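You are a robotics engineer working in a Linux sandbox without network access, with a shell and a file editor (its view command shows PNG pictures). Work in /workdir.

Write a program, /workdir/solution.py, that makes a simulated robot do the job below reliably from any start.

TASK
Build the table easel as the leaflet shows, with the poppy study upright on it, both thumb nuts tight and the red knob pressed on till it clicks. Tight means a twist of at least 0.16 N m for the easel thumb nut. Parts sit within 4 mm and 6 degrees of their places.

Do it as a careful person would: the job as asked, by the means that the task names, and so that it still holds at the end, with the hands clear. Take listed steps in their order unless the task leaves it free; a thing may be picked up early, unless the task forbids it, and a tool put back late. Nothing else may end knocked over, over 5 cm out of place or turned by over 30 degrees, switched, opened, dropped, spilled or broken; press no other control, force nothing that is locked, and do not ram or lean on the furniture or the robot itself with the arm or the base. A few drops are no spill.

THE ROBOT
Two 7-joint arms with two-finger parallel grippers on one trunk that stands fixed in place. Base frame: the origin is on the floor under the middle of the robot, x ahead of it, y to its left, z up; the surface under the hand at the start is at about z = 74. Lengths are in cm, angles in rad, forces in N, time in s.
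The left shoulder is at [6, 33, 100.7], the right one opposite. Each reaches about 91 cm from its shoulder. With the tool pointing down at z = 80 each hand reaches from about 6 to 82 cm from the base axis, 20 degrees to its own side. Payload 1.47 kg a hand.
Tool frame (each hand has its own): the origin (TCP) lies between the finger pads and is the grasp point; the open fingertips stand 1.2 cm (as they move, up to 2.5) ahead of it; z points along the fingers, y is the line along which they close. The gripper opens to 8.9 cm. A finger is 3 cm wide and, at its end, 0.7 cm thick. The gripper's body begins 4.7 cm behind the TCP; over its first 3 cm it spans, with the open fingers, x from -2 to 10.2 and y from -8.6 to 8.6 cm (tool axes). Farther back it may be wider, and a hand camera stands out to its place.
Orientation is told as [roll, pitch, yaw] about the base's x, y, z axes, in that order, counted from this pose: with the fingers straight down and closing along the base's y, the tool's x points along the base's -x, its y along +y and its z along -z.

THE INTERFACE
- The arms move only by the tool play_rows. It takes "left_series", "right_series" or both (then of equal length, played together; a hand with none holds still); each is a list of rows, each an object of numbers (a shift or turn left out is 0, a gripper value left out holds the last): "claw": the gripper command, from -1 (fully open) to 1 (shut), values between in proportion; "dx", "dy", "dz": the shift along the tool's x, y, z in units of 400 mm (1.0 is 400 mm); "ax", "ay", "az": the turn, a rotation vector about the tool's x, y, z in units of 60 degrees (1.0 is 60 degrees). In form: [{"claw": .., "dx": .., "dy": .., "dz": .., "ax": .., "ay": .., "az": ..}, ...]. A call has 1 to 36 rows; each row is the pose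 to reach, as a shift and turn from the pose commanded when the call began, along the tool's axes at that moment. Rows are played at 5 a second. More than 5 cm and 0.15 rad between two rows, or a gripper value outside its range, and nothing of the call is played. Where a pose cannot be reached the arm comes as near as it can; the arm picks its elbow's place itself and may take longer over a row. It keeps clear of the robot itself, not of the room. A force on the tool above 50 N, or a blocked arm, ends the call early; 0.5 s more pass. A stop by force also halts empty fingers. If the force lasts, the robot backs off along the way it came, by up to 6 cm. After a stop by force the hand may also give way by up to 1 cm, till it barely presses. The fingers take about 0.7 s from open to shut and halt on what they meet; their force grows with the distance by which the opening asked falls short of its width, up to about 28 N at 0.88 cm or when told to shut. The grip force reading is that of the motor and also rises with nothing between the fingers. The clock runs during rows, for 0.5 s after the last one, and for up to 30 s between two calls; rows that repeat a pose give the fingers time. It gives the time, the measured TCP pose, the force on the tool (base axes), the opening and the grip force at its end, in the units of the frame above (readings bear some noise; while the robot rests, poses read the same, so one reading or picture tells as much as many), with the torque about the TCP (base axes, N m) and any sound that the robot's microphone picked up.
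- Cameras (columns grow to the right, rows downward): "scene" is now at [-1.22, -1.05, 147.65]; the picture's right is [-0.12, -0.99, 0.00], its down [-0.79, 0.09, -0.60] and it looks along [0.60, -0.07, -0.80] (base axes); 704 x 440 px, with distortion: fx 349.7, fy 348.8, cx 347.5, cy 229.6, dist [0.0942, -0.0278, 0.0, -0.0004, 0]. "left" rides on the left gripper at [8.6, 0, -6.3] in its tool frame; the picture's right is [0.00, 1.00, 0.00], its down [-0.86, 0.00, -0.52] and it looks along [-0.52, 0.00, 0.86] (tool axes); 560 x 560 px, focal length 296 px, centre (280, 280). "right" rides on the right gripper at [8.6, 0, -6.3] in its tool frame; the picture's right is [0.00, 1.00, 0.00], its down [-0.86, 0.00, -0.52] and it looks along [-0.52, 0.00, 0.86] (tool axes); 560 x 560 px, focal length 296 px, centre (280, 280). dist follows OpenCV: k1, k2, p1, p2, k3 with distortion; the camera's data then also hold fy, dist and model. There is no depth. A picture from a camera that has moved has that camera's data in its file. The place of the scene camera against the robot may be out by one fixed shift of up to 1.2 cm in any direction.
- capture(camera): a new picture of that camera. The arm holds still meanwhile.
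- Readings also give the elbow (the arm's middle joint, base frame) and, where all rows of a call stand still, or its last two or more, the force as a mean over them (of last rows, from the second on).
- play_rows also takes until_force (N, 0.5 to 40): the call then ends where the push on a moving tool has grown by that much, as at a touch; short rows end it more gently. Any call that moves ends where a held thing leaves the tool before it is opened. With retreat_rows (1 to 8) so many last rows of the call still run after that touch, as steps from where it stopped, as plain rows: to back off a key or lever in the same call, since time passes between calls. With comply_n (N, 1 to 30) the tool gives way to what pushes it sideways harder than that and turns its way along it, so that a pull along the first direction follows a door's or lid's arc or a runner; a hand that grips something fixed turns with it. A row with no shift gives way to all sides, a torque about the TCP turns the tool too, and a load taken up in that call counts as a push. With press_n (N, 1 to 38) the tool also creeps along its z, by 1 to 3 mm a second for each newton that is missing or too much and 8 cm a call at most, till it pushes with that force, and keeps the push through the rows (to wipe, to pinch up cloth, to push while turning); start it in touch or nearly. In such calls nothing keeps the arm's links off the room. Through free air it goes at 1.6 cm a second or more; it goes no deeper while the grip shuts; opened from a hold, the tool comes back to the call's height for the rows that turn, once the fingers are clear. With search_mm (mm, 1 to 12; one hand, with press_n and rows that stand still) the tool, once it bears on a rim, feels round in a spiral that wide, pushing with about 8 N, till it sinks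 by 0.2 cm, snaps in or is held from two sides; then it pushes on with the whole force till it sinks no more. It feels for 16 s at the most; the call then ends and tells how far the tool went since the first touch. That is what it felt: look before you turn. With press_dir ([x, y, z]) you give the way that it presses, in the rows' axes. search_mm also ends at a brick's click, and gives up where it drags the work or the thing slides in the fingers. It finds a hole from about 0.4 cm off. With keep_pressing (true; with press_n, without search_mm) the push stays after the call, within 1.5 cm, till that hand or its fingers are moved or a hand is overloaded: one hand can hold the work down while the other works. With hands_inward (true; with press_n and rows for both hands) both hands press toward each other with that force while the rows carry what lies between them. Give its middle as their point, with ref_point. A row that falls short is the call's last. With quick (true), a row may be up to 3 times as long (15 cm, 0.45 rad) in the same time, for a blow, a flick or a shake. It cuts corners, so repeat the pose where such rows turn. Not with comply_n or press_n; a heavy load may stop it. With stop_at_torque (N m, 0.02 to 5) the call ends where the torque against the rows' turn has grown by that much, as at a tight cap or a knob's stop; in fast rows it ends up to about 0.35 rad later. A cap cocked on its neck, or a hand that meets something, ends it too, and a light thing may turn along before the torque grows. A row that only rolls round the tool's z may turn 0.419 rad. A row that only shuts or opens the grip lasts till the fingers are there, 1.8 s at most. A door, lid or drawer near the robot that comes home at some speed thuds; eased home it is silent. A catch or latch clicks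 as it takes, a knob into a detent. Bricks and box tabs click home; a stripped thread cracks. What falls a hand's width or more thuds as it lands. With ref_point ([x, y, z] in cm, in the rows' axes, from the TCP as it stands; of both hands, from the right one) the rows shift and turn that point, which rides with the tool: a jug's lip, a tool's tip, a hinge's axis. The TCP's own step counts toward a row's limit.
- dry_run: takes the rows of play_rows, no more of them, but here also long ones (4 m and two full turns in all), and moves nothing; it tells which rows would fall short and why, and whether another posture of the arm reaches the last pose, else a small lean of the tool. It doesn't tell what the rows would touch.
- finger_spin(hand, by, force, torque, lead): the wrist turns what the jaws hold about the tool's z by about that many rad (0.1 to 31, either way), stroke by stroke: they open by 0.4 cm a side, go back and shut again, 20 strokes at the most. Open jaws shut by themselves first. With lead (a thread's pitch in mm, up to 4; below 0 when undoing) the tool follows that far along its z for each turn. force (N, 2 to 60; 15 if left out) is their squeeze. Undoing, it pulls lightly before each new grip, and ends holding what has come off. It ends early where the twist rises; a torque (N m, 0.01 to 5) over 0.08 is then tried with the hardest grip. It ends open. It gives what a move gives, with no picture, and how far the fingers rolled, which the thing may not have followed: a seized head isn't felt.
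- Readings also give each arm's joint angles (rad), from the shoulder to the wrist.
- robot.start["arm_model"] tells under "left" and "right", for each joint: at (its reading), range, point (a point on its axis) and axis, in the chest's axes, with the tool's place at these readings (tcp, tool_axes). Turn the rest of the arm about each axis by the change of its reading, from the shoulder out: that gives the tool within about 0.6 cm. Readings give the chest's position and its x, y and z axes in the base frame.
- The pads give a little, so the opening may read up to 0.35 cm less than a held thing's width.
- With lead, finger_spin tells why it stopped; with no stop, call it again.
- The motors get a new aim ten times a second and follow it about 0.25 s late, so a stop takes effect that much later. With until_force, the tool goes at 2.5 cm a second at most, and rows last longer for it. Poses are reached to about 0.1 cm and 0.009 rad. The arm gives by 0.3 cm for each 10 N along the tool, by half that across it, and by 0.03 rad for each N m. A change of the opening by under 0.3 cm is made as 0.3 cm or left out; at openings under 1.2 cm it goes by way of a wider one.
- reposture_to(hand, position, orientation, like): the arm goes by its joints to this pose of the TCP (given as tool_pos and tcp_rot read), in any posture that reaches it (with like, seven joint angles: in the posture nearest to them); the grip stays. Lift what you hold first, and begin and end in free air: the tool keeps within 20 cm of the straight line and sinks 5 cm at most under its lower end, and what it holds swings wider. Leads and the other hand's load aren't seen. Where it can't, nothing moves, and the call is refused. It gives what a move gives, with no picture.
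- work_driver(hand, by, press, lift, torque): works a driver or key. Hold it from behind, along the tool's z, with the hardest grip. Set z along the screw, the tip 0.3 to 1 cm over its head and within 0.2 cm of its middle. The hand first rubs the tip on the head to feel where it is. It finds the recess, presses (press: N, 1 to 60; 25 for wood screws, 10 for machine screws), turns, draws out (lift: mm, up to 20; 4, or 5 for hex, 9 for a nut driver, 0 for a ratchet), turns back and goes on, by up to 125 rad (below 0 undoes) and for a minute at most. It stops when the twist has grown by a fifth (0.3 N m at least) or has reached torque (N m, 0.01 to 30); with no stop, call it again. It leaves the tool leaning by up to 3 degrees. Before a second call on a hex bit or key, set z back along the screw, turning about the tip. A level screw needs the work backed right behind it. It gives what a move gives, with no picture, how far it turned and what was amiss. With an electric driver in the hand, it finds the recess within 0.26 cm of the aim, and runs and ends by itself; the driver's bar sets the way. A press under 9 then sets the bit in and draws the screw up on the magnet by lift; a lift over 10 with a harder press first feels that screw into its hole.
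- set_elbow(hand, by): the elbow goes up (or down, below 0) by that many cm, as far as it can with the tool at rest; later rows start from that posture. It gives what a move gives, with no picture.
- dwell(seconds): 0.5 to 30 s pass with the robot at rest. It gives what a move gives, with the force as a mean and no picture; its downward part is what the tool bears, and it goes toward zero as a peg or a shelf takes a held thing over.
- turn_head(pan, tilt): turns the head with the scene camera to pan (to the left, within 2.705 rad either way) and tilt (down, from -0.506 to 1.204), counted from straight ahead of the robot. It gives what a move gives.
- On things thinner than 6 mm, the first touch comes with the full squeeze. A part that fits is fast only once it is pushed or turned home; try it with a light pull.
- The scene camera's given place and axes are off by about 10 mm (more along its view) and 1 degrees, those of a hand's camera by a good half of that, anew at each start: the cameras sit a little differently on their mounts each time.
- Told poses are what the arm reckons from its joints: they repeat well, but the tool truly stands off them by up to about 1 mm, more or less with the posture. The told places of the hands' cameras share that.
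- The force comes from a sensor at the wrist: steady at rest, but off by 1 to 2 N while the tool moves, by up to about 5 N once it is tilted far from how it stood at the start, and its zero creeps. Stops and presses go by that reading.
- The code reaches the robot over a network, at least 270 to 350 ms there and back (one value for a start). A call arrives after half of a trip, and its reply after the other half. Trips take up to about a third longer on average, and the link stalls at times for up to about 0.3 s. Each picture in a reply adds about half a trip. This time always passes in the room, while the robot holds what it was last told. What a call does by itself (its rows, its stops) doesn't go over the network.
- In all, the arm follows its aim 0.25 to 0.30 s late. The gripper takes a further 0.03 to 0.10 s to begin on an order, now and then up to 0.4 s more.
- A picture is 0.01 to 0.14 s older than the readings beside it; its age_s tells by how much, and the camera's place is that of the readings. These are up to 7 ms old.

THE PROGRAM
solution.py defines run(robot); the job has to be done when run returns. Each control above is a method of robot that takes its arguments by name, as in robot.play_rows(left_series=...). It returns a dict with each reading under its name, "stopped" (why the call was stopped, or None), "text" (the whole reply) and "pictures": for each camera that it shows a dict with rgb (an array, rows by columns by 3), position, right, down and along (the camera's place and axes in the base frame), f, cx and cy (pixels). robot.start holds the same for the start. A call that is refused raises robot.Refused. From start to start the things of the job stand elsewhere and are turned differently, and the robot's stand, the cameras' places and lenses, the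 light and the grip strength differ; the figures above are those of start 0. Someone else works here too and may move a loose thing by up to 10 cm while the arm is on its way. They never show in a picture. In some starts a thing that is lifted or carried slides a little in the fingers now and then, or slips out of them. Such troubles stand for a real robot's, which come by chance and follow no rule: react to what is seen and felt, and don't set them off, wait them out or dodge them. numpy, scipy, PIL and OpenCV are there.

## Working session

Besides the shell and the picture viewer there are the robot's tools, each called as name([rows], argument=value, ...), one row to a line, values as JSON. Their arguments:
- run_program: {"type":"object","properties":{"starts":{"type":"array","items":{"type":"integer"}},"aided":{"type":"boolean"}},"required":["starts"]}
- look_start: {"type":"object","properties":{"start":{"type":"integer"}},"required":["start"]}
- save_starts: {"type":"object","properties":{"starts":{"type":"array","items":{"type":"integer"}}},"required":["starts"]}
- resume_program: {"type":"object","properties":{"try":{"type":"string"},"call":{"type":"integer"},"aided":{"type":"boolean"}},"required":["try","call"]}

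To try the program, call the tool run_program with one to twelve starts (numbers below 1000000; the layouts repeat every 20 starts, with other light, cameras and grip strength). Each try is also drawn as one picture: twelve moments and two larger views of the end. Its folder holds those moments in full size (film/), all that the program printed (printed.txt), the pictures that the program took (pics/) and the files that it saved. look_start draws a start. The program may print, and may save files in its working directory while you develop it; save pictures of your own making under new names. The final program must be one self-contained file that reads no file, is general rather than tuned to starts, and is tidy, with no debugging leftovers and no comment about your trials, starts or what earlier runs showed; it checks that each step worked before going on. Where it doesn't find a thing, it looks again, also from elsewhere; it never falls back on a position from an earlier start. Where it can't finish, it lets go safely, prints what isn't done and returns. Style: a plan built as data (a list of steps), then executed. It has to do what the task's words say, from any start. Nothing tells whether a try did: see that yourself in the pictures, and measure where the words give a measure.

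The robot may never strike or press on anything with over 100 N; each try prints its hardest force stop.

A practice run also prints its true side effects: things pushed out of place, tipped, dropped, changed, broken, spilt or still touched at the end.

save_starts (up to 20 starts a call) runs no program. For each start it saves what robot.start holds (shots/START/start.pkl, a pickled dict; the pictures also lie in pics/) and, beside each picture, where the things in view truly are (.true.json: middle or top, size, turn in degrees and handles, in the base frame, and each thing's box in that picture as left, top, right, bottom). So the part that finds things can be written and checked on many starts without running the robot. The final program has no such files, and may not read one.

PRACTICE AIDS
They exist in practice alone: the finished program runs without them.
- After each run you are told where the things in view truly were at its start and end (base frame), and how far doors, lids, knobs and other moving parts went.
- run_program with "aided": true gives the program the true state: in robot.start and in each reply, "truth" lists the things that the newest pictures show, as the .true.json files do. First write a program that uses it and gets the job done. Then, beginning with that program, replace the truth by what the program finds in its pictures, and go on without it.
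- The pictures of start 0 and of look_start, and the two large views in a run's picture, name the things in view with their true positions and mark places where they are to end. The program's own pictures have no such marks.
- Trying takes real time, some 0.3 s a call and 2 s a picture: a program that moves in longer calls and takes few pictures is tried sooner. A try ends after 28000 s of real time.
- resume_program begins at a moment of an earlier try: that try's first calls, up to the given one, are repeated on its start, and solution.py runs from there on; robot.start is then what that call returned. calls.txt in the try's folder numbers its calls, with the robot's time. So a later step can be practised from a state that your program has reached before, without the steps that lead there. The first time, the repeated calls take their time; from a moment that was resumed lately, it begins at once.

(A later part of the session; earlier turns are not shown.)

```bash
cd /workdir && sed -n 331,600p src/j_build.py
```

```text
            back = unit(np.cross(up, theirs[0] - theirs[1]))
            axes = np.column_stack([np.cross(back, up), back, up])
        return pose(theirs.mean(0) - axes @ own.mean(0), axes)

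    def hosts(self, gate):
        return list({self.built[name]: None for name in [n for _, n, _ in gate] + ["base"]})

    def blindness(self, tools, subjects, points, way):
        """How far, in cm, cameras on hands at these poses leave the part's place against its
        hosts in doubt, across its way. Subjects are (shape, pose), the part first."""
        fixed = Boxes.join(shape.core.at(T) for shape, T in subjects) + self.scene.boxes(
            [arm.load for arm in self.arms if arm.load], "core")
        hands = Boxes.join(hand_boxes(opening).at(tool)[:-3] for tool, opening in tools)
        total = np.tile(np.eye(3) / 0.3 ** 2, (len(points), 1, 1))
        for tool, _ in tools:
            camera = tool @ CAMERA
            eye, known = camera[:3, 3], np.tile(np.eye(3), (2, len(points), 1, 1))
            for k, (shape, T) in enumerate(subjects):
                edge, tangents = shape.outline(moved(inv(T), eye), 0.03)
                edge, tangents = moved(T, edge), tangents @ T[:3, :3].T
                local = moved(inv(camera), edge)
                keep = (abs(local[:, :2]).max(1) < 0.85 * local[:, 2]) & ~(fixed + hands).hide(edge, eye)
                pull = unit(np.cross(tangents, edge - eye)) * 500 / np.linalg.norm(local, axis=1)[:, None]
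                near = keep / (1 + (np.linalg.norm(edge - points[:, None], axis=2) / 3.5) ** 2)
                known[min(k, 1)] += np.einsum("pn,ni,nj->pij", near, pull, pull)
            depth = 0.012 * (points - eye)
            total += np.linalg.inv(np.linalg.inv(known).sum(0) + depth[:, None] * depth[..., None])
        across = np.eye(3) - 0.9 * np.outer(way, way)
        return np.sqrt(np.einsum("ij,pji->p", across, np.linalg.inv(total)).max())

    def watch(self, step, gate, stance):
        """Brings the free hand's camera to where it best sees the part meet the gate."""
        arm, watcher = stance.arm, self.other(stance.arm)
        meeting = self.gate_pose(step, gate)
        way = meeting[:3, :3] @ step.way
        part = pose(Thrust.STANDOFF * way) @ meeting
        holder = part @ arm.load.kind.turns[stance.tag] @ inv(arm.load.local)
        points = moved(meeting, [point for point, _, _ in gate])
        subjects = [(arm.load.shape, part)] + [(host.shape, host.T) for host in self.hosts(gate)]
        taken = stance.sweep() + arm.boxes() + arm.load.shape.hull.at(part)
        spread = np.ptp(points, axis=0).max()

        def flaw(tool):
            return 40 * self.blindness([(holder, arm.opening), (tool, WIDE_OPEN)], subjects, points, way)

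        if not self.take_viewpoint(watcher, points.mean(0), taken, flaw,
                                   reach=(14 + spread / 4, 24 + spread / 4)):
            self.retire(watcher, taken)

    def line_up(self, step, gate, stance):
        """Brings the part to just before a gate and gives its thrust through that."""
        arm, thing, earlier = stance.arm, stance.arm.load, []
        own, spin = [point for point, _, _ in gate], inv(thing.kind.turns[stance.tag])
        if step.peek and gate is step.gates[0]:
            goal = self.gate_pose(step, gate) @ pose(step.peek) @ inv(thing.T @ spin) @ arm.tool
            arm.move(pose(max(goal[2, 3] - arm.aim[2, 3], 0) * Z) @ arm.aim, goal, step=2)
        for attempt in range(7):
            seen = self.check_load(arm, *self.hosts(gate), earlier=earlier)
            earlier = earlier or seen
            meeting, part = self.gate_pose(step, gate), thing.T @ spin
            thrust = Thrust(arm, meeting @ inv(part) @ arm.tool, meeting[:3, :3] @ step.way)
            off = moved(inv(meeting) @ part, own) - own
            aside = np.linalg.norm(np.cross(off, step.way), axis=1).max()
            LOG("line up", off.round(3).tolist(), to_twist(inv(meeting) @ part)[3:])
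            if (aside < 0.11 + 0.02 * attempt and abs(thrust.depth() - thrust.STANDOFF) < 0.3
                    and gap(meeting, part)[1] < 0.025 + 0.005 * attempt):
                return thrust
            if thrust.depth() > thrust.STANDOFF + 0.2:
                thrust.push(thrust.STANDOFF, 8, 0.5)
            thrust.push(thrust.STANDOFF, 6, 0.5, thrust.at_gate)
        raise Trouble(f"the {step.kind} cannot be lined up")

    # ---- bringing it home by feel

    def enter(self, step, gate, stance):
        """Gets the part into a gate and gives its thrust. Rubbing suits the firm base; the other
        parts stand loose and would be dragged along by it."""
        for attempt in range(3):
            thrust = self.line_up(step, gate, stance)
            if thrust.enter((gate[0][1] == "base") != (attempt == 1) and step.way[2] != 0):
                return thrust
            thrust.push(thrust.STANDOFF, 10, 0.3)
        raise Trouble(f"the {step.kind} does not go in")

    def push_home(self, step, stance):
        """Slides the part through its last gate to its seat."""
        point, name, host_point = step.gates[-1][0]
        travel = moved(step.seat, point) - moved(self.built[name].seat, host_point)
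        home = travel @ step.seat[:3, :3] @ step.way + min(step.beyond, 0)
        thrust = self.enter(step, step.gates[-1], stance)
        if not ((home < thrust.depth() + 0.9 or thrust.slide(home - 0.5, home - 0.7, 5, 0.35))
                and thrust.slide(home + max(step.beyond, 0), home - 0.25, 4)):
            raise Trouble(f"the {step.kind} is stuck on its way")
        LOG("left", home - thrust.depth())

    def screw_down(self, step, stance):
        """Sets the nut on its stud and turns it till it is tight."""
        arm, nut = stance.arm, stance.arm.load
        thrust = self.line_up(step, step.gates[-1], stance)
        thrust.push(0.7, 3, line=thrust.at_gate)
        for _ in range(4):
            arm.command("finger_spin", hand=arm.side, by=31, lead=THREAD_PITCH, torque=NUT_TORQUE)
            arm.aim = arm.tool
            LOG("SPIN", arm.tool[:3, 3], arm.reply.get("fingers rolled"), arm.reply.get("strokes"), arm.reply.get("heard"))
            if "torque asked for" in (arm.reply["stopped"] or ""):
                return
        nut.set(step.seat, self.scene.base, step.seat)
        self.let_go(arm)
        if self.examine(step, nut):
            raise Impasse("the nut does not get tight")
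        raise Trouble("the nut did not catch on its thread")

    def click_on(self, step, stance):
        """Presses the knob on, harder each time, till it is heard to click."""
        thrust = self.enter(step, step.gates[-1], stance)
        for force in (20, 30):
            if not stance.arm.clicked:
                thrust.push(2.2, force, 0.15)
                LOG("CLICK", stance.arm.tool[:3, 3], stance.arm.force, stance.arm.reply.get("heard"))
        if not stance.arm.clicked:
            raise Trouble("the knob does not click")

    def put_in(self, step):
        """Fetches the step's part, puts it in its place and lets go; gives the part."""
        if step.otherwise:
            step = self.easiest(step, self.scene.base.T, self.scene.boxes(self.scene.loose()))[1]
        stance = self.fetch(step)
        arm, thing = stance.arm, stance.arm.load
        LOG("seating", arm.side, round(stance.cost, 2), step.approach)
        self.travel(arm, stance.hover, stance.q, stance.sweep())
        arm.engaged = True
        try:
            for gate in step.gates[:-1]:
                self.watch(step, gate, stance)
                self.enter(step, gate, stance).slide(1.2, 0.9, 4)
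            self.watch(step, step.gates[-1], stance)
            getattr(self, step.finish)(step, stance)
        except Trouble as trouble:
            LOG("TROUBLE in put_in", trouble)
            if not arm.load:
                raise
            way = (self.scene.base.T @ step.seat)[:3, :3] @ step.way
            Thrust(arm, stance.hover, way).push(0, 15, 0.5)
            if self.still_holds(arm):
                raise
            finished = step.finish == "push_home"
        else:
            finished = True
        thing.set(step.seat, self.scene.base, step.seat)
        self.let_go(arm)
        self.spread(arm)
        if not self.examine(step, thing, finished):
            raise Trouble(f"the {step.kind} is not in its place")
        thing.seat, self.built[step.name] = step.seat, thing

    # ---- checking, and starting afresh

    def still_holds(self, arm):
        arm.play([arm.aim] * 3, 0)
        return arm.holds()

    def inspect(self, arm, thing):
        """A picture of a built-in part from a good place, if the arm can get to one."""
        base, middle = self.scene.base, moved(thing.T, thing.kind.middle)
        subjects = [(thing.shape, thing.T), (base.shape, base.T)]

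        def flaw(tool):
            sight = unit((tool @ CAMERA)[:3, 3] - middle) @ thing.T[:3, :3]
            facing = max([sight @ normal for _, _, normal in thing.shape.marks], default=1)
            return (40 * self.blindness([(tool, WIDE_OPEN)], subjects, middle[None], 0 * Z)
                    + 10 * (facing < 0.4))

        there = self.take_viewpoint(arm, middle, self.other(arm).boxes(), flaw)
        return self.look(arm) if there else []

    def check_base(self):
        """Finds the base anew unless both cameras' pictures agree with it; gives pictures."""
        base, views = self.scene.base, self.look(*self.arms)
        if not in_view(self.scene.sightings(base, views)) or self.scene.confirms(views, base):
            return views
        self.relocate(base, base.T[:3, 3])
        return self.look(*self.arms)

    def examine(self, step, thing, finished=True):
        """Tells whether a part that was let go at its seat sits there. If not, it counts as loose:
        where it was seen or, if it was not seen, in an unknown place."""
        scene, views, helpers = self.scene, self.check_base(), list(self.arms)
        while True:
            seen = scene.measure(views, [thing, scene.base])[0]
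            share, home = support(seen), thing.kind.like(thing.local, step.seat, 0.4, 0.15)
            LOG("seated", step.name, to_twist(inv(step.seat) @ thing.local), "share", share, marked(seen), home)
            if share > 0.75 and home or not helpers:
                break
            thing.guess.T = thing.guess.nominal
            views += self.inspect(helpers.pop(), thing)
        if share < 0.4 or share < 0.75 and marked(seen) < 0.3:
            thing.guess, thing.carrier = None, None
            return False
        if share < 0.65:
            thing.guess.T, home = thing.guess.nominal, True
        if not (home and finished):
            way = (scene.base.T @ step.seat)[:3, :3] @ step.way
            thing.set(thing.T, level=False)
            thing.exit = way * min(scene.base.T[:3, :3] @ step.approach @ way, -6)
        return home and finished

    def recover(self, thorough):
        """Backs both hands off and finds out where things are after a mishap."""
        scene, near = self.scene, self.scene.base.T[:3, 3]
        for arm in self.arms:
            if arm.load and not self.still_holds(arm):
                near = arm.load.T[:3, 3]
                arm.load.guess, arm.load.carrier, arm.load = None, None, None
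            arm.engaged = False
            self.withdraw(arm, 1.5)
            self.spread(arm)
        self.check_base()
        for thing in scene.things:
            if not thing.guess:
                self.relocate(thing, near)
        if thorough:
            scene.review(self.survey(), [])

    def do(self, step):
        """Carries out a step, starting it afresh after a mishap."""
        reasons = []
        while len(reasons) < 6:
            try:
                if reasons:
                    self.recover(thorough=reasons[-1] in reasons[:-1] or "stopped" in reasons[-1])
                self.place_base()
                if step.name not in self.built:
                    self.put_in(step)
                return
            except Trouble as trouble:
                LOG("TROUBLE", trouble)
                reasons.append(str(trouble))
        raise Impasse(reasons[-1])

    def stand_down(self):
        """Sets down what the hands still hold and takes them clear of the work."""
        for action, arm in itertools.product((self.empty_hand, self.retire), self.arms):
            arm.engaged = False
            with contextlib.suppress(Trouble):
                action(arm)


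def run(robot):
    builder = Builder(robot)
    try:
        builder.take_stock()
        for step in PLAN:
            builder.do(step)
    except (Trouble, Impasse) as reason:
        print(f"Stopped: {reason}.")
    builder.stand_down()
    undone = [step.name for step in PLAN if step.name not in builder.built]
    print(f"Not done: {', '.join(undone)}." if undone else "The easel is built.")
```

View /workdir/v/s.png

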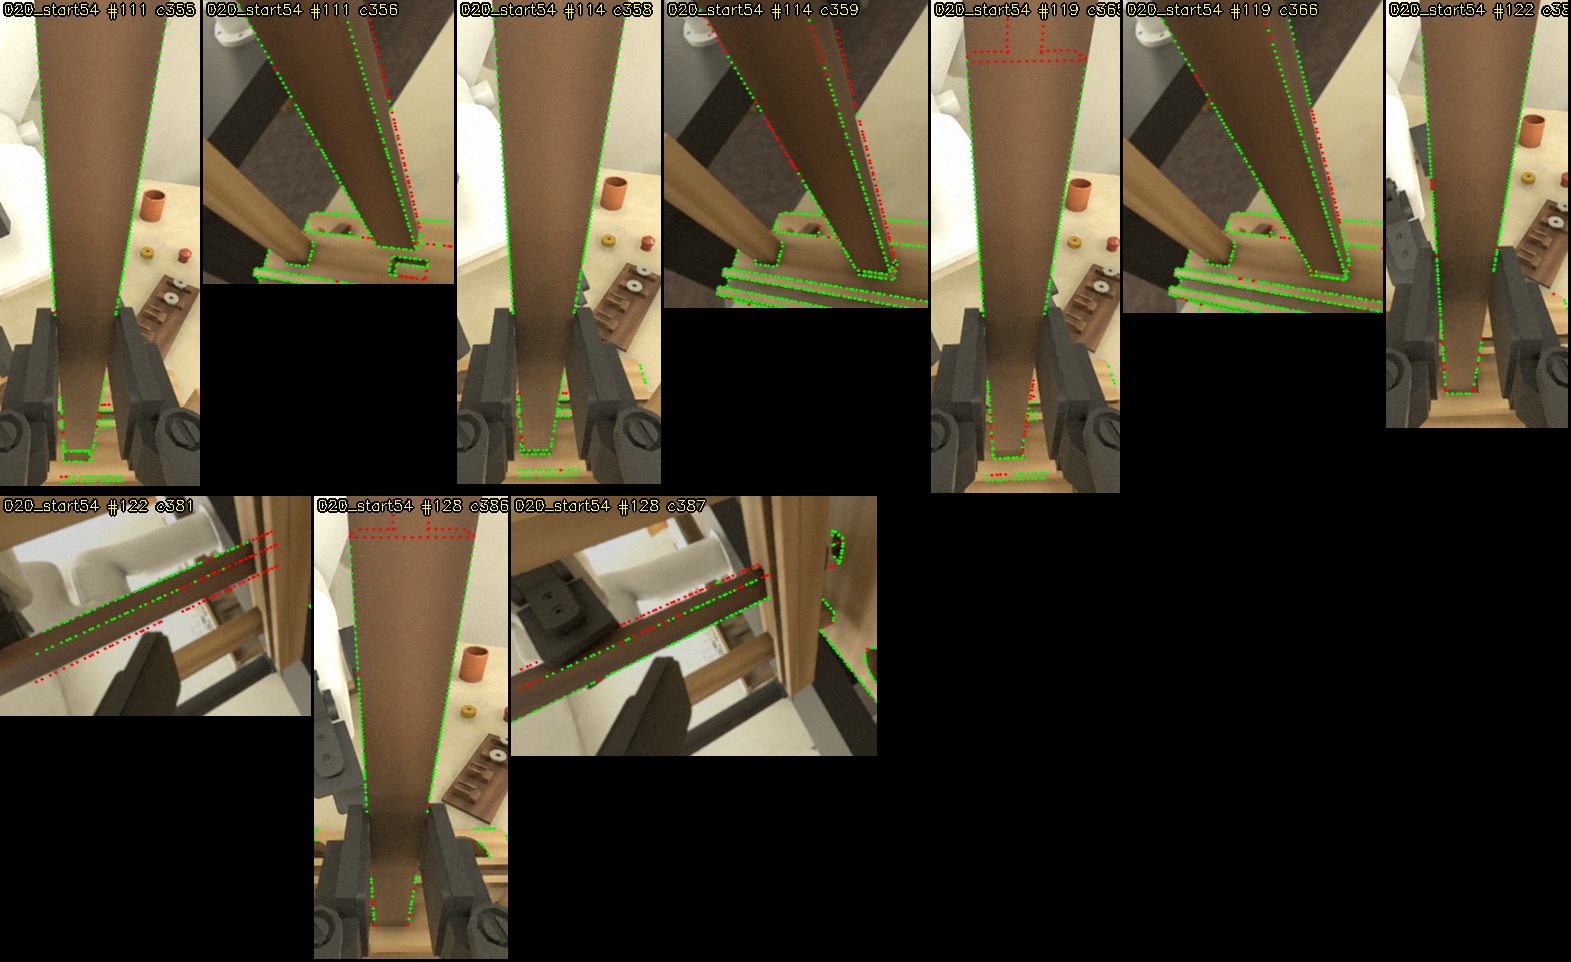

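```bash
cd /workdir && cat src/d_vision.py && cat lg.sh rp.py
```

```text
# ---------------------------------------------------------------------------- fitting edges

COLOURS = dict(    # lower and upper bounds on View.tint
    table=((-0.9, -0.06, -0.09), (0.5, 0.065, 0.11)),
    beech=((-0.45, 0.06, 0.05), (0.5, 0.3, 0.32)),
    walnut=((-2.0, 0.08, -0.15), (-0.28, 0.38, 0.22)),
    brass=((-1.5, -0.15, 0.36), (1.0, 0.4, 3.0)),
    red=((-2.0, 0.45, -1.0), (1.0, 3.0, 0.03)),
    clay=((-3.0, 0.38, -0.05), (1.0, 1.2, 0.5)),
    green=((-3.0, -3.0, -0.3), (0.0, -0.16, 0.2)),
    white=((-1.5, -0.15, -1.0), (1.0, 0.1, -0.1)),
    poppy=((-2.0, 0.3, -1.0), (1.0, 3.0, 1.0)),
    dark=((-5.0, -1.0, -1.0), (-0.55, 1.0, 1.0)))


class Guess:
    """A pose, with what is expected of it: a home pose and the covariance of a twist from there."""

    def __init__(self, T=SAME, cm=0.1, rad=0.01):
        self.T = self.nominal = T
        self.doubt(cm, rad)

    def doubt(self, cm, rad, loose=1):
        """Opens the pose to a new fit. In the directions marked loose it is expected where it
        last was, in the others where it nominally belongs."""
        self.home = self.nominal @ from_twist(to_twist(inv(self.nominal) @ self.T) * loose)
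        self.cov = np.diag(np.r_[np.ones(3) * cm, np.ones(3) * rad] ** 2)

    def settle(self, loose):
        """Takes it as having moved for good in the directions marked loose."""
        self.nominal = self.nominal @ from_twist(to_twist(inv(self.nominal) @ self.T) * loose)


def resolve(chain):
    """The product of a chain of poses and guesses, and the frame of each guess in it."""
    T, frames = np.eye(4), []
    for link in chain:
        T = T @ (link.T if isinstance(link, Guess) else link)
        if isinstance(link, Guess):
            frames.append((link, T))
    return T, frames


class View:
    """One picture. The chain to its camera is the tool's told pose, its drift from there, and the
    camera's mount."""
    MIX = np.float32([[0.33, 0.45, 0.22], [1.3, -1.3, 0.0], [0.45, 0.45, -0.9]])

    def __init__(self, picture, chain, robot):
        self.rgb = np.asarray(picture["rgb"])[..., :3]
        self.chain, self.robot = chain, robot
        _, self.drift, self.mount = chain
        self.f = float(picture["f"])
        self.centre = np.array([picture["cx"], picture["cy"]], float) - 0.5
        self.size = np.array(self.rgb.shape[1::-1])
        mixed = cv2.transform(self.rgb.astype(np.float32), self.MIX)
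        smooth = cv2.GaussianBlur(mixed, (0, 0), 0.6)
        smooth[..., 1:] = cv2.GaussianBlur(mixed[..., 1:], (0, 0), 1.0)
        light = cv2.blur(smooth[..., 0], (21, 21))[..., None] + 40
        self.slopes = [cv2.Scharr(smooth, cv2.CV_32F, *d) / (32 * light) for d in ((1, 0), (0, 1))]

    @property
    def T(self):
        return resolve(self.chain)[0]

    def project(self, points):
        local = moved(inv(self.T), points)
        depth = np.maximum(local[..., 2:], 1e-3)
        return self.f * local[..., :2] / depth + self.centre, depth[..., 0]

    def contains(self, pixels, border=4):
        return ((pixels > border) & (pixels < self.size - 1 - border)).all(-1)

    def clear_of(self, boxes):
        """A mask of the pixels that none of the boxes covers."""
        mask = np.ones(self.rgb.shape[:2], np.uint8)
        for corners in moved(inv(self.T), boxes.corners()):
            a, b = corners[corners[:, 2] > 1, None], corners[corners[:, 2] <= 1]
            if len(a):
                cuts = a + (b - a) * (1 - a[..., 2:]) / (b - a)[..., 2:]
                points = np.vstack([a[:, 0], cuts.reshape(-1, 3)])
                pixels = self.f * points[:, :2] / points[:, 2:] + self.centre
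                cv2.fillConvexPoly(mask, cv2.convexHull(np.int32(pixels.round())), 0)
        return mask

    def tint(self):
        """Log brightness, red over green and green over blue, against the table nearby."""
        logs = np.log(cv2.GaussianBlur(self.rgb.astype(np.float32), (0, 0), 0.8) + 8)
        tint = cv2.transform(logs, np.float32([[1 / 3] * 3, [1, -1, 0], [0, 1, -1]]))
        coarse = tint[4::8, 4::8]
        top = 1 - self.clear_of(Boxes.of(((40, -56, TABLE - 1), (86, 40, TABLE))))
        sample = coarse[(top * self.clear_of(self.robot))[4::8, 4::8] & (coarse[..., 2] > 0.12) > 0]
        sample = sample[::1 + len(sample) // 600] if len(sample) else coarse[::3, ::3].reshape(-1, 3)
        kin = np.exp(-(((sample[:, None] - sample) / (0.25, 0.02, 0.03)) ** 2).sum(2) / 2)
        table = sample[kin.sum(1).argmax()]
        for width in (12, 7, 4):
            like = np.exp(-(((coarse - table) / (0.25, 0.025, 0.05)) ** 2).sum(2) / 2)
            table = ((cv2.GaussianBlur(like[..., None] * coarse, (0, 0), width) + 0.01 * table)
                     / (cv2.GaussianBlur(like, (0, 0), width)[..., None] + 0.01))
        return tint - cv2.resize(np.float32(table), tuple(self.size))

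    def shows(self, colour):
        return cv2.inRange(self.tint, *COLOURS[colour]) // 255

    def strength(self, pixels, normals, reach):
        """How clear an edge lies at each step along the normals, from -reach to reach."""
        steps = np.arange(-reach, reach + 1, dtype=np.float32)
        grid = pixels[:, None] + steps[:, None] * normals[:, None]
        along = (normals[:, ::-1] * (1, -1))[:, None]
        grids = [np.float32(grid + k * along) for k in (-1.3, 0, 1.3)]
        gx, gy = (sum(cv2.remap(s, g, None, cv2.INTER_LINEAR) for g in grids) / 3
                  for s in self.slopes)
        nx, ny = np.float32(normals.T)[:, :, None, None]
        across = np.linalg.norm(gx * nx + gy * ny, axis=2)
        return np.maximum(across - 0.5 * np.linalg.norm(gx * ny - gy * nx, axis=2), 0)


class Sighting:
    """The edges of one shape that a view should show, and where the picture has them."""
    STEP = 4.0      # pixels between the points
    SWELL = 0.25    # pixels by which a shape may look larger or smaller than it is
    FAINT = 0.02

    def __init__(self, view, shape, chain, blockers=None):
        self.view, self.shape, self.chain = view, shape, chain
        self.blockers = Boxes() if blockers is None else blockers
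        self.select()

    def select(self):
        T, eye = resolve(self.chain)[0], self.view.T[:3, 3]
        points, tangents = self.shape.outline(moved(inv(T), eye), self.STEP / self.view.f)
        pixels, depth = self.view.project(moved(T, points))
        keep = np.flatnonzero(self.view.contains(pixels) & (depth > 2))
        keep = keep[~self.blockers.hide(moved(T, points[keep]), eye)]
        self.points, self.tangents = points[keep], tangents[keep]
        self.miss = np.full(len(keep), np.inf)
        self.trust = np.zeros(len(keep))

    def __len__(self):
        return len(self.points)

    def linearise(self, free):
        """Pixels, edge normals, and how the edges move along those with the free guesses."""
        T, own = resolve(self.chain)
        C, others = resolve(self.view.chain)
        world = moved(T, self.points)
        local = moved(inv(C), world)
        flat = local[:, :2] / local[:, 2:]
        t = self.tangents @ T[:3, :3].T @ C[:3, :3]
        normals = unit(t[:, :2] - flat * t[:, 2:])[:, ::-1] * (1, -1)
        pull = np.column_stack([normals, -(normals * flat).sum(1)]) * self.view.f / local[:, 2:]
        pull = pull @ C[:3, :3].T
        J = np.zeros((len(world), 6 * len(free)))
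        for frames, sign in ((own, 1), (others, -1)):
            for guess, F in frames:
                if guess in free:
                    k = 6 * free.index(guess)
                    J[:, k:k + 3] += sign * pull @ F[:3, :3]
                    J[:, k + 3:k + 6] += sign * np.cross(world - F[:3, 3], pull) @ F[:3, :3]
        return self.view.f * flat + self.view.centre, normals, J

    def match(self, reach):
        """Takes for each point the clearest edge nearby."""
        pixels, normals, _ = self.linearise([])
        g = self.view.strength(pixels, normals, int(np.ceil(reach)) + 1)
        left, mid, right = g[:, :-2], g[:, 1:-1], g[:, 2:]
        steps = np.arange(mid.shape[1]) - mid.shape[1] // 2
        peak = (mid >= left) & (mid > right)
        offset = steps + peak * 0.5 * (right - left) / np.maximum(2 * mid - left - right, 1e-9)
        clear = peak * mid ** 2 / (mid ** 2 + self.FAINT ** 2)
        rows, best = np.arange(len(g)), (clear / (1 + (offset / reach * 1.5) ** 2)).argmax(1)
        self.found = pixels + offset[rows, best, None] * normals
        self.trust = clear[rows, best]
        self.miss = offset[rows, best]

    def support(self):
        """The number of points that lie on an edge of the picture."""
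        return float((np.minimum(self.trust / 0.4, 1) * (abs(self.miss) < 1.2)).sum())


def support(sightings, fewest=0):
    """The share of the expected edge points, or of so many, that the pictures bear out."""
    return sum(s.support() for s in sightings) / max(sum(map(len, sightings)), fewest, 12)


def in_view(sightings):
    """Whether enough of a shape lies in view to judge by."""
    return sum(len(s) for s in sightings) >= 25


def marked(sightings):
    """The share of the shapes' marks that show the colour that they should have."""
    right, count = 0.5, 1
    for s in sightings:
        T, eye = resolve(s.chain)[0], s.view.T[:3, 3]
        for colour, points, normal in s.shape.marks:
            points = moved(T, points)
            pixels, _ = s.view.project(points)
            keep = (s.view.contains(pixels) & ~s.blockers.hide(points, eye)
                    & (unit(eye - points) @ T[:3, :3] @ normal > 0.2))
            if keep.any():
                columns, rows = np.int32(pixels[keep].round()).T
                right, count = right + s.view.shows(colour)[rows, columns].mean(), count + 1
    return right / count


def search(sightings, guess, cov):
    """Moves a guess to where the edges agree best, anywhere within the covariance."""
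    root = np.linalg.cholesky(cov + 1e-12 * np.eye(6))
    tables, slopes = [], []
    parts = [(s, *s.linearise([guess])) for s in sightings if len(s)]
    if not parts:
        return False
    swing = np.percentile(np.linalg.norm(np.vstack([p[3] for p in parts]) @ root, axis=1), 90)
    if swing < 0.8:
        return False
    reach = int(min(3 * swing + 2, 70))
    every = max(1, sum(len(p[0]) for p in parts) // 220)
    for s, pixels, normals, J in parts:
        g = s.view.strength(pixels[::every], normals[::every], reach)
        tables.append(g ** 2 / (g ** 2 + (1.5 * s.FAINT) ** 2))
        slopes.append(J[::every] @ root)
    table, slope = np.vstack(tables), np.float32(np.vstack(slopes))
    table = np.pad(table - ndimage.uniform_filter1d(table, 9) * 0.5, ((0, 0), (1, 1)))
    first = (np.arange(len(table)) * table.shape[1])[:, None]
    random = np.random.default_rng(0)
    tried, blur = np.vstack([np.zeros(6), random.normal(size=(2500, 6)) * 1.2]), min(swing / 4, 4)
    for _ in range(6):
        soft = ndimage.gaussian_filter1d(table, max(blur, 0.6)).ravel()
        at = np.clip(slope @ np.float32(tried.T) + reach + 1.5, 0, table.shape[1] - 1)
        score = soft[first + at.astype(np.int32)].mean(0)
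        score = score / max(score.max(), 1e-6) - 0.008 * (tried ** 2).sum(1)
        best = tried[np.argsort(-score)[:40]]
        stiffness = slope.T @ slope / len(slope) / max(blur, 0.5) ** 2 + 4 * np.eye(6)
        jitter = random.normal(size=(1000, 6)) @ np.linalg.inv(np.linalg.cholesky(stiffness))
        tried, blur = np.vstack([best, np.repeat(best, 25, 0) + 0.6 * jitter]), blur * 0.6
    guess.T = guess.T @ from_twist(root @ best[0])
    return True


def fit(sightings, free, rough=(), reaches=(3.5, 2.5, 1.8)):
    """Adjusts the free guesses so that the edges meet. Each (guess, covariance) in rough is
    searched for first."""
    prior = np.zeros((6 * len(free),) * 2)
    for k, g in enumerate(free):
        prior[6 * k:6 * k + 6, 6 * k:6 * k + 6] = np.linalg.inv(g.cov + 1e-12 * np.eye(6))
    for guess, cov in rough:
        touched = [s for s in sightings if any(link is guess for link in s.chain + s.view.chain)]
        if search(touched, guess, cov):
            for s in touched:
                s.select()
    sightings = [s for s in sightings if len(s)]
    H = prior
    for reach in reaches:
        for s in sightings:
            s.match(reach)
        for scale in (reach / 2, reach / 3, reach / 3):
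            away = np.concatenate([to_twist(inv(g.home) @ g.T) for g in free])
            H, b = prior.copy(), -prior @ away
            for s in sightings:
                pixels, normals, J = s.linearise(free)
                s.miss = ((s.found - pixels) * normals).sum(1)
                weight = 1.5 * s.trust / (1 + (s.miss / scale) ** 2) ** 2
                outward = pixels - pixels.mean(0)
                swell = (outward * normals).sum(1) / (np.sqrt(outward.var(0).sum()) + 1)
                terms = np.column_stack([J, swell, s.miss])
                M = terms.T @ (weight[:, None] * terms)
                M -= np.outer(M[-2], M[-2]) / (M[-2, -2] + 1 / s.SWELL ** 2)
                H += M[:-2, :-2]
                b += M[:-2, -1]
            for g, step in zip(free, np.linalg.solve(H, b).reshape(-1, 6)):
                g.T = g.T @ from_twist(step)
    cov = np.linalg.inv(H)
    for k, g in enumerate(free):
        g.home, g.cov = g.T, cov[6 * k:6 * k + 6, 6 * k:6 * k + 6]


#!/bin/bash
# lg.sh run from-pattern [lines]: compact log
grep -v "^ *[0-9]* *[0-9.]*       " runs/$1/dbg.txt | sed -n "/$2/,\$p" | grep -v "^  File\|^    \S\|^     *[~^]\| None force" | sed 's/stopped in row \([0-9]*\) ([a-z]* hand): the force on the tool changed by as much as was asked;.* force \[/TOUCH \1 [/; s/  */ /g' | cut -c1-170 | head -${3:-80}
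"""replay helpers: rebuilds views from a run's log"""
from dev import *
VERB=[1]
def LOG(*a):
    if VERB[0]: print(*[np.round(x,3).tolist() if isinstance(x,(float,np.ndarray,np.floating)) else x for x in a])
def SHOW(*a): return ''
exec(compile(source(),'all.py','exec')); open('all.py','w').write(source())
class Replay:
    class Refused(Exception): pass
    def __init__(s,d):
        s.d=d if d.startswith('runs') else 'runs/'+d; s.o=log(s.d); s.start=s.o[0][3]; s.L={e[0]:e for e in s.o}
        if 'left' not in s.start.get('pictures',{}): s.start['pictures']={k:dict(position=[0,0,0],right=X,down=Y,along=Z) for k in('left','right')}
        s.b=Builder(s)
        for a in s.b.arms:
            if gap(a.mount.T,CAMERA)[0]>5: a.mount.T=a.mount.nominal=a.mount.home=CAMERA
    def state(s,name):
        st=pickle.load(open(f'{s.d}/state_{name}.pkl','rb')); b=s.b; sc=b.scene
        for t,(c,g,o,seat) in zip(sc.things,st['things']):
            t.carrier=sc.base if c=='base' else None; t.offset=o; t.seat=seat
            if g is not None: t.guess=Guess(g[1]); t.guess.T=g[0]
        sc.top,sc.bare,sc.near_edge,b.site=st['top'],st['bare'],st['edge'],st['site']
        b.built={k:sc.things[i] for k,i in st['built'].items()}
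        for a,T in zip(b.arms,st['mounts']): a.mount.T=T if abs(T[:3,3]).max()>5 else a.mount.nominal@T
        s.at(st['call']); return b
    def at(s,n):
        e=[e for e in s.o if e[0]<=n and isinstance(e[3],dict) and 'left_tool_pos' in e[3]][-1]
        for a in s.b.arms: a.read(e[3]); a.aim=a.tool
    def capture(s,camera): return {'pictures':{camera:picture(s.d,s.L[s.n])}}
    def view(s,n):
        s.at(n); s.n=n; arm=s.b.arms[s.L[n][2]['camera']=='right']; v=arm.capture(s.b.other(arm)); v.call=n; v.side=arm.side; return v
    def captures(s,a=0,b=1e9): return [e[0] for e in s.o if e[1]=='capture' and a<=e[0]<=b]
```

```bash
cd /workdir && ./lg.sh 020_start54 "STEP mast" 90
```

```text
 336 612.0 ==== STEP mast
 336 612.0 grasp mast left 3 0.300 [63.917 18.943 76.964]
 339 619.0 measured [[mast [149] 0.960]] 1.000 #108
 339 619.0 off by [0.085 0.000]
 342 624.2 still there 176 0.858 #109
 345 627.8 measured [[mast [143] 0.990]] 1.000 #110
 345 627.8 in hand [ 0.004 -0.057 0.04 0.002 -0.006 0.004]
 345 627.8 seating left 0.510 [0 0 10.700]
 348 632.1 refused reposture_to it found no way there; nothing moved
 350 635.0 refused reposture_to it found no way there; nothing moved
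 353 640.5 viewpoints 85 31 [1.947 1.951 2.004]
 356 644.0 measured [[mast [144 163] 0.830] [ledge [65 528] 0.910] [base [7 183] 0.970]] 1.000 #111
 356 644.0 measured [[mast [143 162] 0.820] [ledge [65 528] 0.910] [base [7 183] 0.970]] 3.000 #112
 356 644.0 measured [[mast [146 162] 0.870] [ledge [65 528] 0.900] [base [7 183] 0.970]] 9.000 #113
 356 644.0 in hand [-0.111 -0.044 0.054 0.002 -0.01 0.004]
 356 644.0 line up [[-0.039 0.220 3.268]] [0.003 0.005 0.003]
 357 648.2 pushed -0.440 of -0.450
 359 648.2 measured [[mast [146 176] 0.750] [ledge [54 512] 0.930] [base [21 185] 0.970]] 1.000 #114
 359 648.2 measured [[mast [149 177] 0.840] [ledge [54 511] 0.930] [base [21 185] 0.970]] 3.000 #115
 359 648.2 in hand [-0.591 -0.028 0.144 0.015 -0.013 -0.001]
 359 648.2 line up [[-0.139 0.144 0.075]] [0.004 0.003 0.02 ]
 360 651.4 pushed -0.460 of -0.450
 361 652.7 pushed -0.430 of -0.450
 363 652.7 measured [[mast [146 177] 0.850] [ledge [46 510] 0.910] [base [17 185] 0.980]] 1.000 #116
 363 652.7 in hand [-0.107 -0.015 0.002 0.024 -0.003 -0.005]
 363 652.7 line up [[-0.103 0.161 0.295]] [0.006 0.004 0.012]
 364 655.6 pushed -0.460 of -0.450
 366 655.6 measured [[mast [180 179] 0.760] [ledge [49 508] 0.910] [base [14 187] 0.970]] 1.000 #117
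 366 655.6 measured [[mast [176 180] 0.840] [ledge [47 506] 0.920] [base [14 187] 0.950]] 3.000 #118
 366 655.6 measured [[mast [187 181] 0.750] [ledge [49 510] 0.920] [base [14 187] 0.970]] 9.000 #119
 366 655.6 in hand [-0.164 -0.019 0.021 0.026 -0.001 -0.005]
 366 655.6 line up [[0.069 0.045 0.437]] [ 0.002 -0.004 0.005]
 367 660.7 pushed 0.550 of 0.600
 368 662.8 left play_rows TOUCH 6 [2. 0.4 0. ] opening 1.990
 368 662.8 pushed 0.550 of 1.200
 369 665.2 left play_rows TOUCH 8 [ 2. 0.7 -0.2] opening 1.990
 369 665.2 pushed 0.580 of 1.200
 371 668.8 left play_rows TOUCH 8 [ 1.9 0.2 -0.4] opening 1.990
 371 668.8 pushed 0.560 of 1.200
 373 672.8 left play_rows TOUCH 9 [ 1.8 0.2 -0.4] opening 1.990
 373 672.8 pushed 0.560 of 1.200
 375 676.2 left play_rows TOUCH 7 [ 2.1 0.3 -0.7] opening 1.990
 375 676.2 pushed 0.560 of 1.200
 377 680.0 left play_rows TOUCH 8 [ 1.8 0.5 -0.6] opening 1.990
 377 680.0 pushed 0.540 of 1.200
 377 680.0 viewpoints 28 23 [3.817 4.023 4.327]
 381 684.0 measured [[mast [183 159] 0.700] [base [24 253] 0.980]] 1.000 #120
 381 684.0 measured [[mast [180 159] 0.740] [base [24 253] 0.980]] 3.000 #121
 381 684.0 measured [[mast [161 159] 0.690] [base [24 253] 0.980]] 9.000 #122
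 381 684.0 in hand [-0.117 -0.043 0.13 -0.01 0.01 0.007]
 381 684.0 line up [[0.173 -0.365 4.695]] [-0.013 -0.013 -0.04 ]
 382 688.5 pushed -0.480 of -0.450
 384 688.5 measured [[mast [135 158] 0.760] [base [42 248] 0.980]] 1.000 #123
 384 688.5 measured [[mast [151 159] 0.740] [base [39 249] 0.990]] 3.000 #124
 384 688.5 measured [[mast [173 157] 0.670] [base [39 249] 0.990]] 9.000 #125
 384 688.5 in hand [-0.014 -0.06 0.049 -0.004 0.006 0.007]
 384 688.5 line up [[0.093 0.115 0.585]] [0. 0.001 0.004]
 385 691.5 pushed -0.490 of -0.450
 387 691.5 measured [[mast [134 159] 0.750] [base [43 249] 0.990]] 1.000 #126
 387 691.5 measured [[mast [132 158] 0.760] [base [47 250] 0.990]] 3.000 #127
 387 691.5 measured [[mast [168 162] 0.690] [base [43 248] 0.990]] 9.000 #128
 387 691.5 in hand [ 0.003 -0.052 0.049 -0.006 0.006 0.007]
 387 691.5 line up [[-0.105 -0.024 0.511]] [ 0.001 0.001 -0.006]
 388 696.6 pushed 0.580 of 0.600
 389 698.3 left play_rows TOUCH 4 [ 2.1 0.5 -1.3] opening 1.990
 389 698.3 pushed 0.590 of 1.500
 390 700.0 pushed 1.460 of 1.500
 391 703.1 pushed 2.400 of 2.400
 391 703.1 left -0.397
 396 707.3 measured [[base [161 246] 0.610]] 1.000 #129
 396 707.3 measured [[base [161 246] 0.660]] 3.000 #130
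 396 707.3 measured [[base [161 246] 0.650]] 9.000 #131
 396 707.3 measured [[mast [174 174] 0.750] [base [162 246] 0.950]] 1.000 #132
 396 707.3 seated mast [ 0.002 0.017 0.014 0. -0.002 -0.062] share 0.749 0.500 True
 396 707.3 viewpoints 204 31 [8.955 9.115 9.117]
 398 711.6 measured [[mast [173 171 211] 0.730] [base [160 244 172] 0.940]] 1.000 #133
 398 711.6 seated mast [ 0.031 0.034 0.044 -0.003 -0.008 -0.037] share 0.731 0.250 True
 398 711.6 viewpoints 230 31 [7.951 8.308 8.771]
 399 711.6 measured [[mast [174 173 209 175] 0.750] [base [161 246 172 161] 0.940]] 1.000 #134
 399 711.6 seated mast [ 0.03 0.048 0.05 0.004 -0.004 -0.038] share 0.745 0.250 True
 399 711.6 TROUBLE the mast is not in its place
 401 711.6 measured [[base [165 182] 0.560]] 1.000 #135
 401 711.6 measured [[base [167 183] 0.560]] 3.000 #136
 401 711.6 measured [[base [165 183] 0.560]] 9.000 #137
 436 807.6 found again: mast [64.504 12.654 76.175] [0.343 0.939 0.017] False
 436 807.6 measured [[base [167 181 182 178 163 111 148 133 75 65 95 84 169 113 104 66 97] 0.820]] 1.000 #138
 436 807.6 measured [[stand [67 0 10 8 49 33 41 9 74 70 72 0 55 0 56 81 82] 0.820]] 1.000 #139
 436 807.6 measured [[study [49 0 22 0 22 8 24 0 84 79 70 0 45 0 47 85 81] 0.660]] 1.000 #140
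 436 807.6 measured [[study [49 0 22 0 22 8 24 0 84 79 70 0 47 0 47 85 81] 0.660]] 3.000 #141
 436 807.6 measured [[study [49 0 22 0 22 8 24 0 84 79 70 0 46 0 47 84 81] 0.660]] 9.000 #142
```

```bash
cd /workdir && grep -h " seated " runs/0[12]*/dbg.txt | tail -n 1500 | python3 -c "
import sys,re,collections,numpy as np
D=collections.defaultdict(list)
for l in sys.stdin:
    m=re.search(r'seated (.*?) \[(.*?)\] share ([\d.]+) ([\d.]+) (\w+)',l)
    if m: D[m.group(1).replace('left ','').replace('right ','')].append((float(m.group(3)),float(m.group(4)),m.group(5)=='True'))
for k,v in D.items():
    v=np.array(v); print(k,len(v),'share pct',np.percentile(v[:,0],[0,2,10,50]).round(2),'marked',np.percentile(v[:,1],[0,2,10,50]).round(2),'home',v[:,2].mean().round(2))
"; ls runs | wc -l; cat devrun.py; cat mk.py
```

```text
upright 46 share pct [0.8  0.83 0.86 0.91] marked [0.38 0.38 0.5  0.76] home 1.0
brace 51 share pct [0.71 0.72 0.74 0.81] marked [0.5 0.5 0.5 0.5] home 1.0
pin 57 share pct [0.21 0.23 0.55 0.81] marked [0.5 0.5 0.5 0.5] home 0.95
ledge 20 share pct [0.61 0.66 0.87 0.93] marked [0.5 0.5 0.5 0.5] home 0.95
mast 20 share pct [0.73 0.74 0.75 0.82] marked [0.25 0.25 0.25 0.5 ] home 1.0
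cross rail 17 share pct [0.82 0.82 0.85 0.92] marked [0.5 0.5 0.5 0.5] home 1.0
washer 33 share pct [0.84 0.84 0.86 0.93] marked [0.5 0.5 0.5 0.5] home 1.0
thumb nut 32 share pct [0.42 0.44 0.76 0.86] marked [0.5 0.5 0.5 0.5] home 0.91
poppy study 11 share pct [0.82 0.83 0.86 0.92] marked [0.5 0.5 0.5 0.5] home 1.0
top clamp 11 share pct [0.82 0.83 0.86 0.9 ] marked [0.17 0.17 0.17 0.17] home 1.0
red knob 13 share pct [0.66 0.67 0.68 0.75] marked [0.5 0.5 0.5 0.5] home 1.0
water pot 9 share pct [0.85 0.85 0.87 0.96] marked [0.5 0.5 0.5 0.5] home 1.0
brush beaker 9 share pct [0.85 0.86 0.87 0.96] marked [0.5 0.5 0.5 0.5] home 1.0
77
# development harness, appended to the sources by mk.py
import pickle, time, traceback, os
_F = open("dbg.txt", "w"); _ROBOT = [None]; _N = [0]
def _fmt(x):
    if isinstance(x, np.ndarray): return np.array2string(x, precision=3, suppress_small=True, max_line_width=300).replace("\n", "")
    if isinstance(x, (float, np.floating)): return f"{x:.3f}"
    if isinstance(x, (tuple, list)): return "[" + " ".join(map(_fmt, x)) + "]"
    return str(x)
def LOG(*a):
    r = _ROBOT[0]; _F.write(f"{r.n:4d} {r.t:6.1f} " + " ".join(map(_fmt, a)) + "\n"); _F.flush()
def SHOW(views, sightings):
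    _N[0] += 1
    out = []
    for v in views:
        out.append((v.call, [(s.linearise([])[0].astype('f4'), s.miss.astype('f4'), s.trust.astype('f4')) for s in sightings if s.view is v and len(s)]))
    with open("show.pkl", "ab") as f: pickle.dump((_N[0], out), f)
    return f"#{_N[0]}"
_capture = Arm.capture
def _cap(self, other):
    if _ROBOT[0].t > 2700: raise Impasse("dev time limit")
    v = _capture(self, other); v.call = _ROBOT[0].n; return v
Arm.capture = _cap
def save_state(b, name):
    sc = b.scene; ref = lambda c: None if c is None else ('base' if c is sc.base else c.side)
    st = dict(things=[(ref(t.carrier), None if t.guess is None else (t.guess.T, t.guess.nominal), t.offset, t.seat) for t in sc.things],
              top=sc.top, bare=sc.bare, edge=sc.near_edge, site=b.site, built={k: sc.things.index(t) for k, t in b.built.items()},
              mounts=[a.mount.T for a in b.arms], model={**{k: _START[k] for k in ("arm_model", "chest position", "chest axes")}},
              pos=[_ROBOT[0].last[s + "_tool_pos"] for s in ("left", "right")], call=_ROBOT[0].n)
    pickle.dump(st, open(f"state_{name.replace(' ', '_')}.pkl", "wb")); LOG("STATE", name)
def load_state(b, st):
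    sc = b.scene
    for t, (c, g, o, seat) in zip(sc.things, st["things"]):
        t.carrier = sc.base if c == 'base' else None; t.offset = o; t.seat = seat
        if g is not None: t.guess = Guess(g[1]); t.guess.T = g[0]
    sc.top, sc.bare, sc.near_edge, b.site = st["top"], st["bare"], st["edge"], st["site"]
    b.built = {k: sc.things[i] for k, i in st["built"].items()}
    for a, T in zip(b.arms, st["mounts"]): a.mount.T = T if abs(T[:3, 3]).max() > 5 else CAMERA @ T
def run(robot):
    global _START
    robot = _ROBOT[0] = Logged(robot); st = None
    if RESUME:
        st = pickle.load(open(RESUME, "rb")); robot.start = {**st["model"], **robot.start}; robot.n = st["call"]
        robot.start["pictures"] = {s: dict(position=[0, 0, 0], right=X, down=Y, along=Z) for s in ("left", "right")}
    _START = robot.start
    b = Builder(robot); done = None
    try:
        if st: load_state(b, st)
        else: b.take_stock(); save_state(b, "stock")
        for step in PLAN:
            if step.name in b.built: continue
            LOG("==== STEP", step.name)
            b.do(step); done = step.name; save_state(b, step.name)
            if step.name == UNTIL: break
    except (Trouble, Impasse) as e:
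        LOG("GAVE UP", traceback.format_exc()); print("trouble:", e)
    except Exception as e:
        LOG("CRASH", traceback.format_exc()); print("crash:", repr(e))
    if not UNTIL:
        try: b.stand_down()
        except Exception as e: LOG("CRASH", traceback.format_exc()); print("crash:", repr(e))
    print("done up to", done, "t", robot.t, "wall", round(time.time() - robot.t0))
"""mk.py [until] [resume state]: writes the development solution.py"""
import sys, dev
until=sys.argv[1] if len(sys.argv)>1 else ''; res=sys.argv[2] if len(sys.argv)>2 else ''
extra=open(sys.argv[3]).read() if len(sys.argv)>3 else ''
open('/workdir/solution.py','w').write(dev.source()+open('logger.py').read()+open('devrun.py').read()+f'UNTIL={until!r}\nRESUME={res and "/workdir/"+res!r}\n'+extra)
```

```bash
cd /workdir && cat w2.py w3.py | head -70; python3 w3.py 2>&1 | tail -40
```

```text
from rp import *
import glob
rows=[]
for d in sorted(glob.glob('runs/01[6-9]_start*')+glob.glob('runs/02*_start*')):
    try: R=Replay(d)
    except Exception as e: print(d,e); continue
    b=R.b; last=R.start
    if 'arm_model' not in last: continue
    for e in R.o[1:]:
        if e[1]=='reposture_to':
            for a in b.arms: a.read(last)
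            arm=b.arms[e[2]['hand']=='right']; o=b.other(arm); q0=arm.joints.copy(); like=np.array(e[2]['like']); ok=isinstance(e[3],dict)
            qs=np.linspace(q0,like,25); T=arm.linkage.forward(qs)[0]; P=T[:,:3,3]; u=P[-1]-P[0]; s=np.clip((P-P[0])@u/max(u@u,1e-9),0,1)
            dev=np.linalg.norm(P-P[0]-s[:,None]*u,axis=1).max(); sink=min(P[0,2],P[-1,2])-P[:,2].min()
            go=np.minimum(arm.hand().gaps(T,o.boxes(),20),arm.linkage.gaps(qs,o.boxes(),20))
            gt=np.minimum(arm.hand().gaps(T,b.trunk[:2],20),arm.linkage.links(qs).clearance(b.trunk[:2],20).reshape(-1,4)[:,2:].min(1))
            rows.append(dict(run=d[5:],n=e[0],side=arm.side,ok=ok,q0=q0,like=like,q1=np.array(e[3][arm.side+'_joint angles']) if ok else None,dev=dev,sink=sink,go=go,gt=gt,text=str(e[3])[:70] if not ok else e[3]['stopped'],dt=e[3]['time_s']-last['time_s'] if ok else 0,P=P))
        if isinstance(e[3],dict) and 'left_tool_pos' in e[3]: last=e[3]
pickle.dump(rows,open('v/swings.pkl','wb')); print(len(rows))
from rp import *
rows=[r for r in pickle.load(open('v/swings.pkl','rb')) if not(r['ok'] and r['text'])]
st=load(0); L={s:Linkage(st,s) for s in('left','right')}
out=[]
for r in rows:
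    l=L[r['side']]; qs=np.linspace(r['q0'],r['like'],13); T,p,_=l.forward(qs); B=l.links(qs); low=(B.middle-B.extent())[:,2].reshape(-1,4)-74
    d=abs(r['q1']-r['like']).max() if r['ok'] else -1
    out.append((d,low[-1,2:].min(),p[-1,5,2]-74,T[-1,2,2],r['like'][5],r['go'][-1],r['go'].min(),r['dev'],r))
print('diffs');
for o in out:
    if o[0]>.45: print(o[-1]['run'],o[-1]['n'],np.round(o[:-1],2),'q1',o[-1]['q1'].round(2))
print('others, low');
for o in sorted(out,key=lambda o:o[2])[:45]:
    print(o[-1]['run'],o[-1]['n'],np.round(o[:-1],2))
020_start54 247 [ 0.03  2.94  9.1  -0.29 -1.37 20.   20.    3.82]
020_start52 1020 [ 0.01  3.09  9.23 -0.18 -1.27  7.92  7.92  3.78]
020_start60 244 [ 0.    1.63  9.33 -0.35 -1.21 12.56  8.21  0.12]
016_start20 237 [ 0.01  1.62  9.45 -0.35 -1.22 11.94  4.1   0.24]
019_start40 249 [ 0.01  1.55  9.47 -0.34 -1.23 11.76  7.72  0.11]
020_start58 225 [ 0.01  1.65  9.6  -0.35 -1.23 11.53  7.72  0.05]
016_start30 235 [-1.    1.72  9.62 -0.35 -1.21 11.34  8.79 15.43]
016_start30 237 [ 0.    1.72  9.62 -0.35 -1.21 11.34  9.88  5.07]
020_start56 267 [ 0.02  3.77  9.77 -0.29 -1.2   8.85  8.85  1.48]
019_start46 277 [ 0.02  4.08  9.77 -0.19 -1.16  9.37  8.58  0.15]
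019_start50 206 [ 0.01  1.74  9.87 -0.35 -1.23  9.84  6.17  0.05]
019_start44 98 [ 0.03  4.28 10.26 -0.47 -1.04  6.08  5.87  0.48]
019_start40 91 [ 0.    4.65 10.36 -0.4  -1.19 16.81 14.79  0.02]
019_start46 539 [ 0.01  5.04 10.41 -0.23 -1.21  8.02  7.67  0.86]
020_start60 104 [ 0.02  5.41 11.14 -0.34 -1.19  7.54  6.63  4.86]
020_start58 222 [-1.    3.38 11.28 -0.35 -1.3   7.8   5.41 13.01]
020_start58 224 [ 0.01  3.38 11.28 -0.35 -1.3   7.8   6.3   5.18]
019_start40 97 [ 0.03  4.65 11.32 -0.5  -1.04  4.85  4.71 25.75]
019_start50 203 [-1.    3.41 11.49 -0.35 -1.3   6.2   4.88 18.16]
019_start50 205 [ 0.01  3.41 11.49 -0.35 -1.3   6.2   4.65  4.82]
019_start43 357 [ 0.01  5.18 11.61  0.04 -1.31  5.45  4.22  2.81]
019_start50 60 [ 0.01  5.67 11.75 -0.48 -1.    5.22  3.14  2.05]
020_start59 435 [ 0.03  5.61 12.08 -0.31 -1.12  6.37  6.12 17.48]
016_start20 234 [-1.    4.63 12.48 -0.34 -1.29  4.15  3.52 16.88]
016_start20 236 [ 0.01  4.63 12.48 -0.34 -1.29  4.15  3.42  3.97]
020_start61 264 [ 0.02  7.14 12.57 -0.28 -1.21  2.98  2.98  0.09]
020_start52 670 [ 0.02  6.18 12.65 -0.35 -1.17  6.85  6.31  2.73]
016_start39 192 [ 0.    6.83 12.69 -0.39 -1.   11.98 10.93  3.08]
020_start58 473 [ 2.52  6.35 12.81  0.03 -1.27  6.96  4.55 23.33]
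020_start52 483 [ 0.04  6.13 12.87 -0.43 -1.12 11.28 11.28  0.09]
016_start28 96 [ 0.03  6.38 13.09 -0.43 -1.16  6.85  6.85  0.21]
019_start40 149 [ 0.02  5.75 13.1  -0.46 -0.83  3.83  3.83  1.08]
020_start52 508 [ 0.01  7.31 13.24 -0.48 -1.18  9.89  8.45  1.9 ]
019_start41 374 [ 0.5   6.35 13.51  0.01 -1.28  7.29  5.19  1.59]
020_start53 457 [ 1.72  7.24 13.51 -0.04 -1.24  5.08  4.93 24.2 ]
019_start51 225 [ 0.03  7.39 13.6  -0.38 -0.99  7.55  7.55  0.36]
019_start45 52 [ 0.03  6.83 13.77 -0.5  -0.88  5.17  5.17  9.97]
020_start61 263 [ 0.01  8.3  13.95 -0.28 -1.26  5.27  5.27 32.82]
020_start56 253 [ 0.01  7.07 14.17 -0.42 -0.98  5.13  5.13  8.79]
020_start57 439 [ 1.72  7.6  14.21  0.03 -1.26  4.66  4.27 25.33]
```

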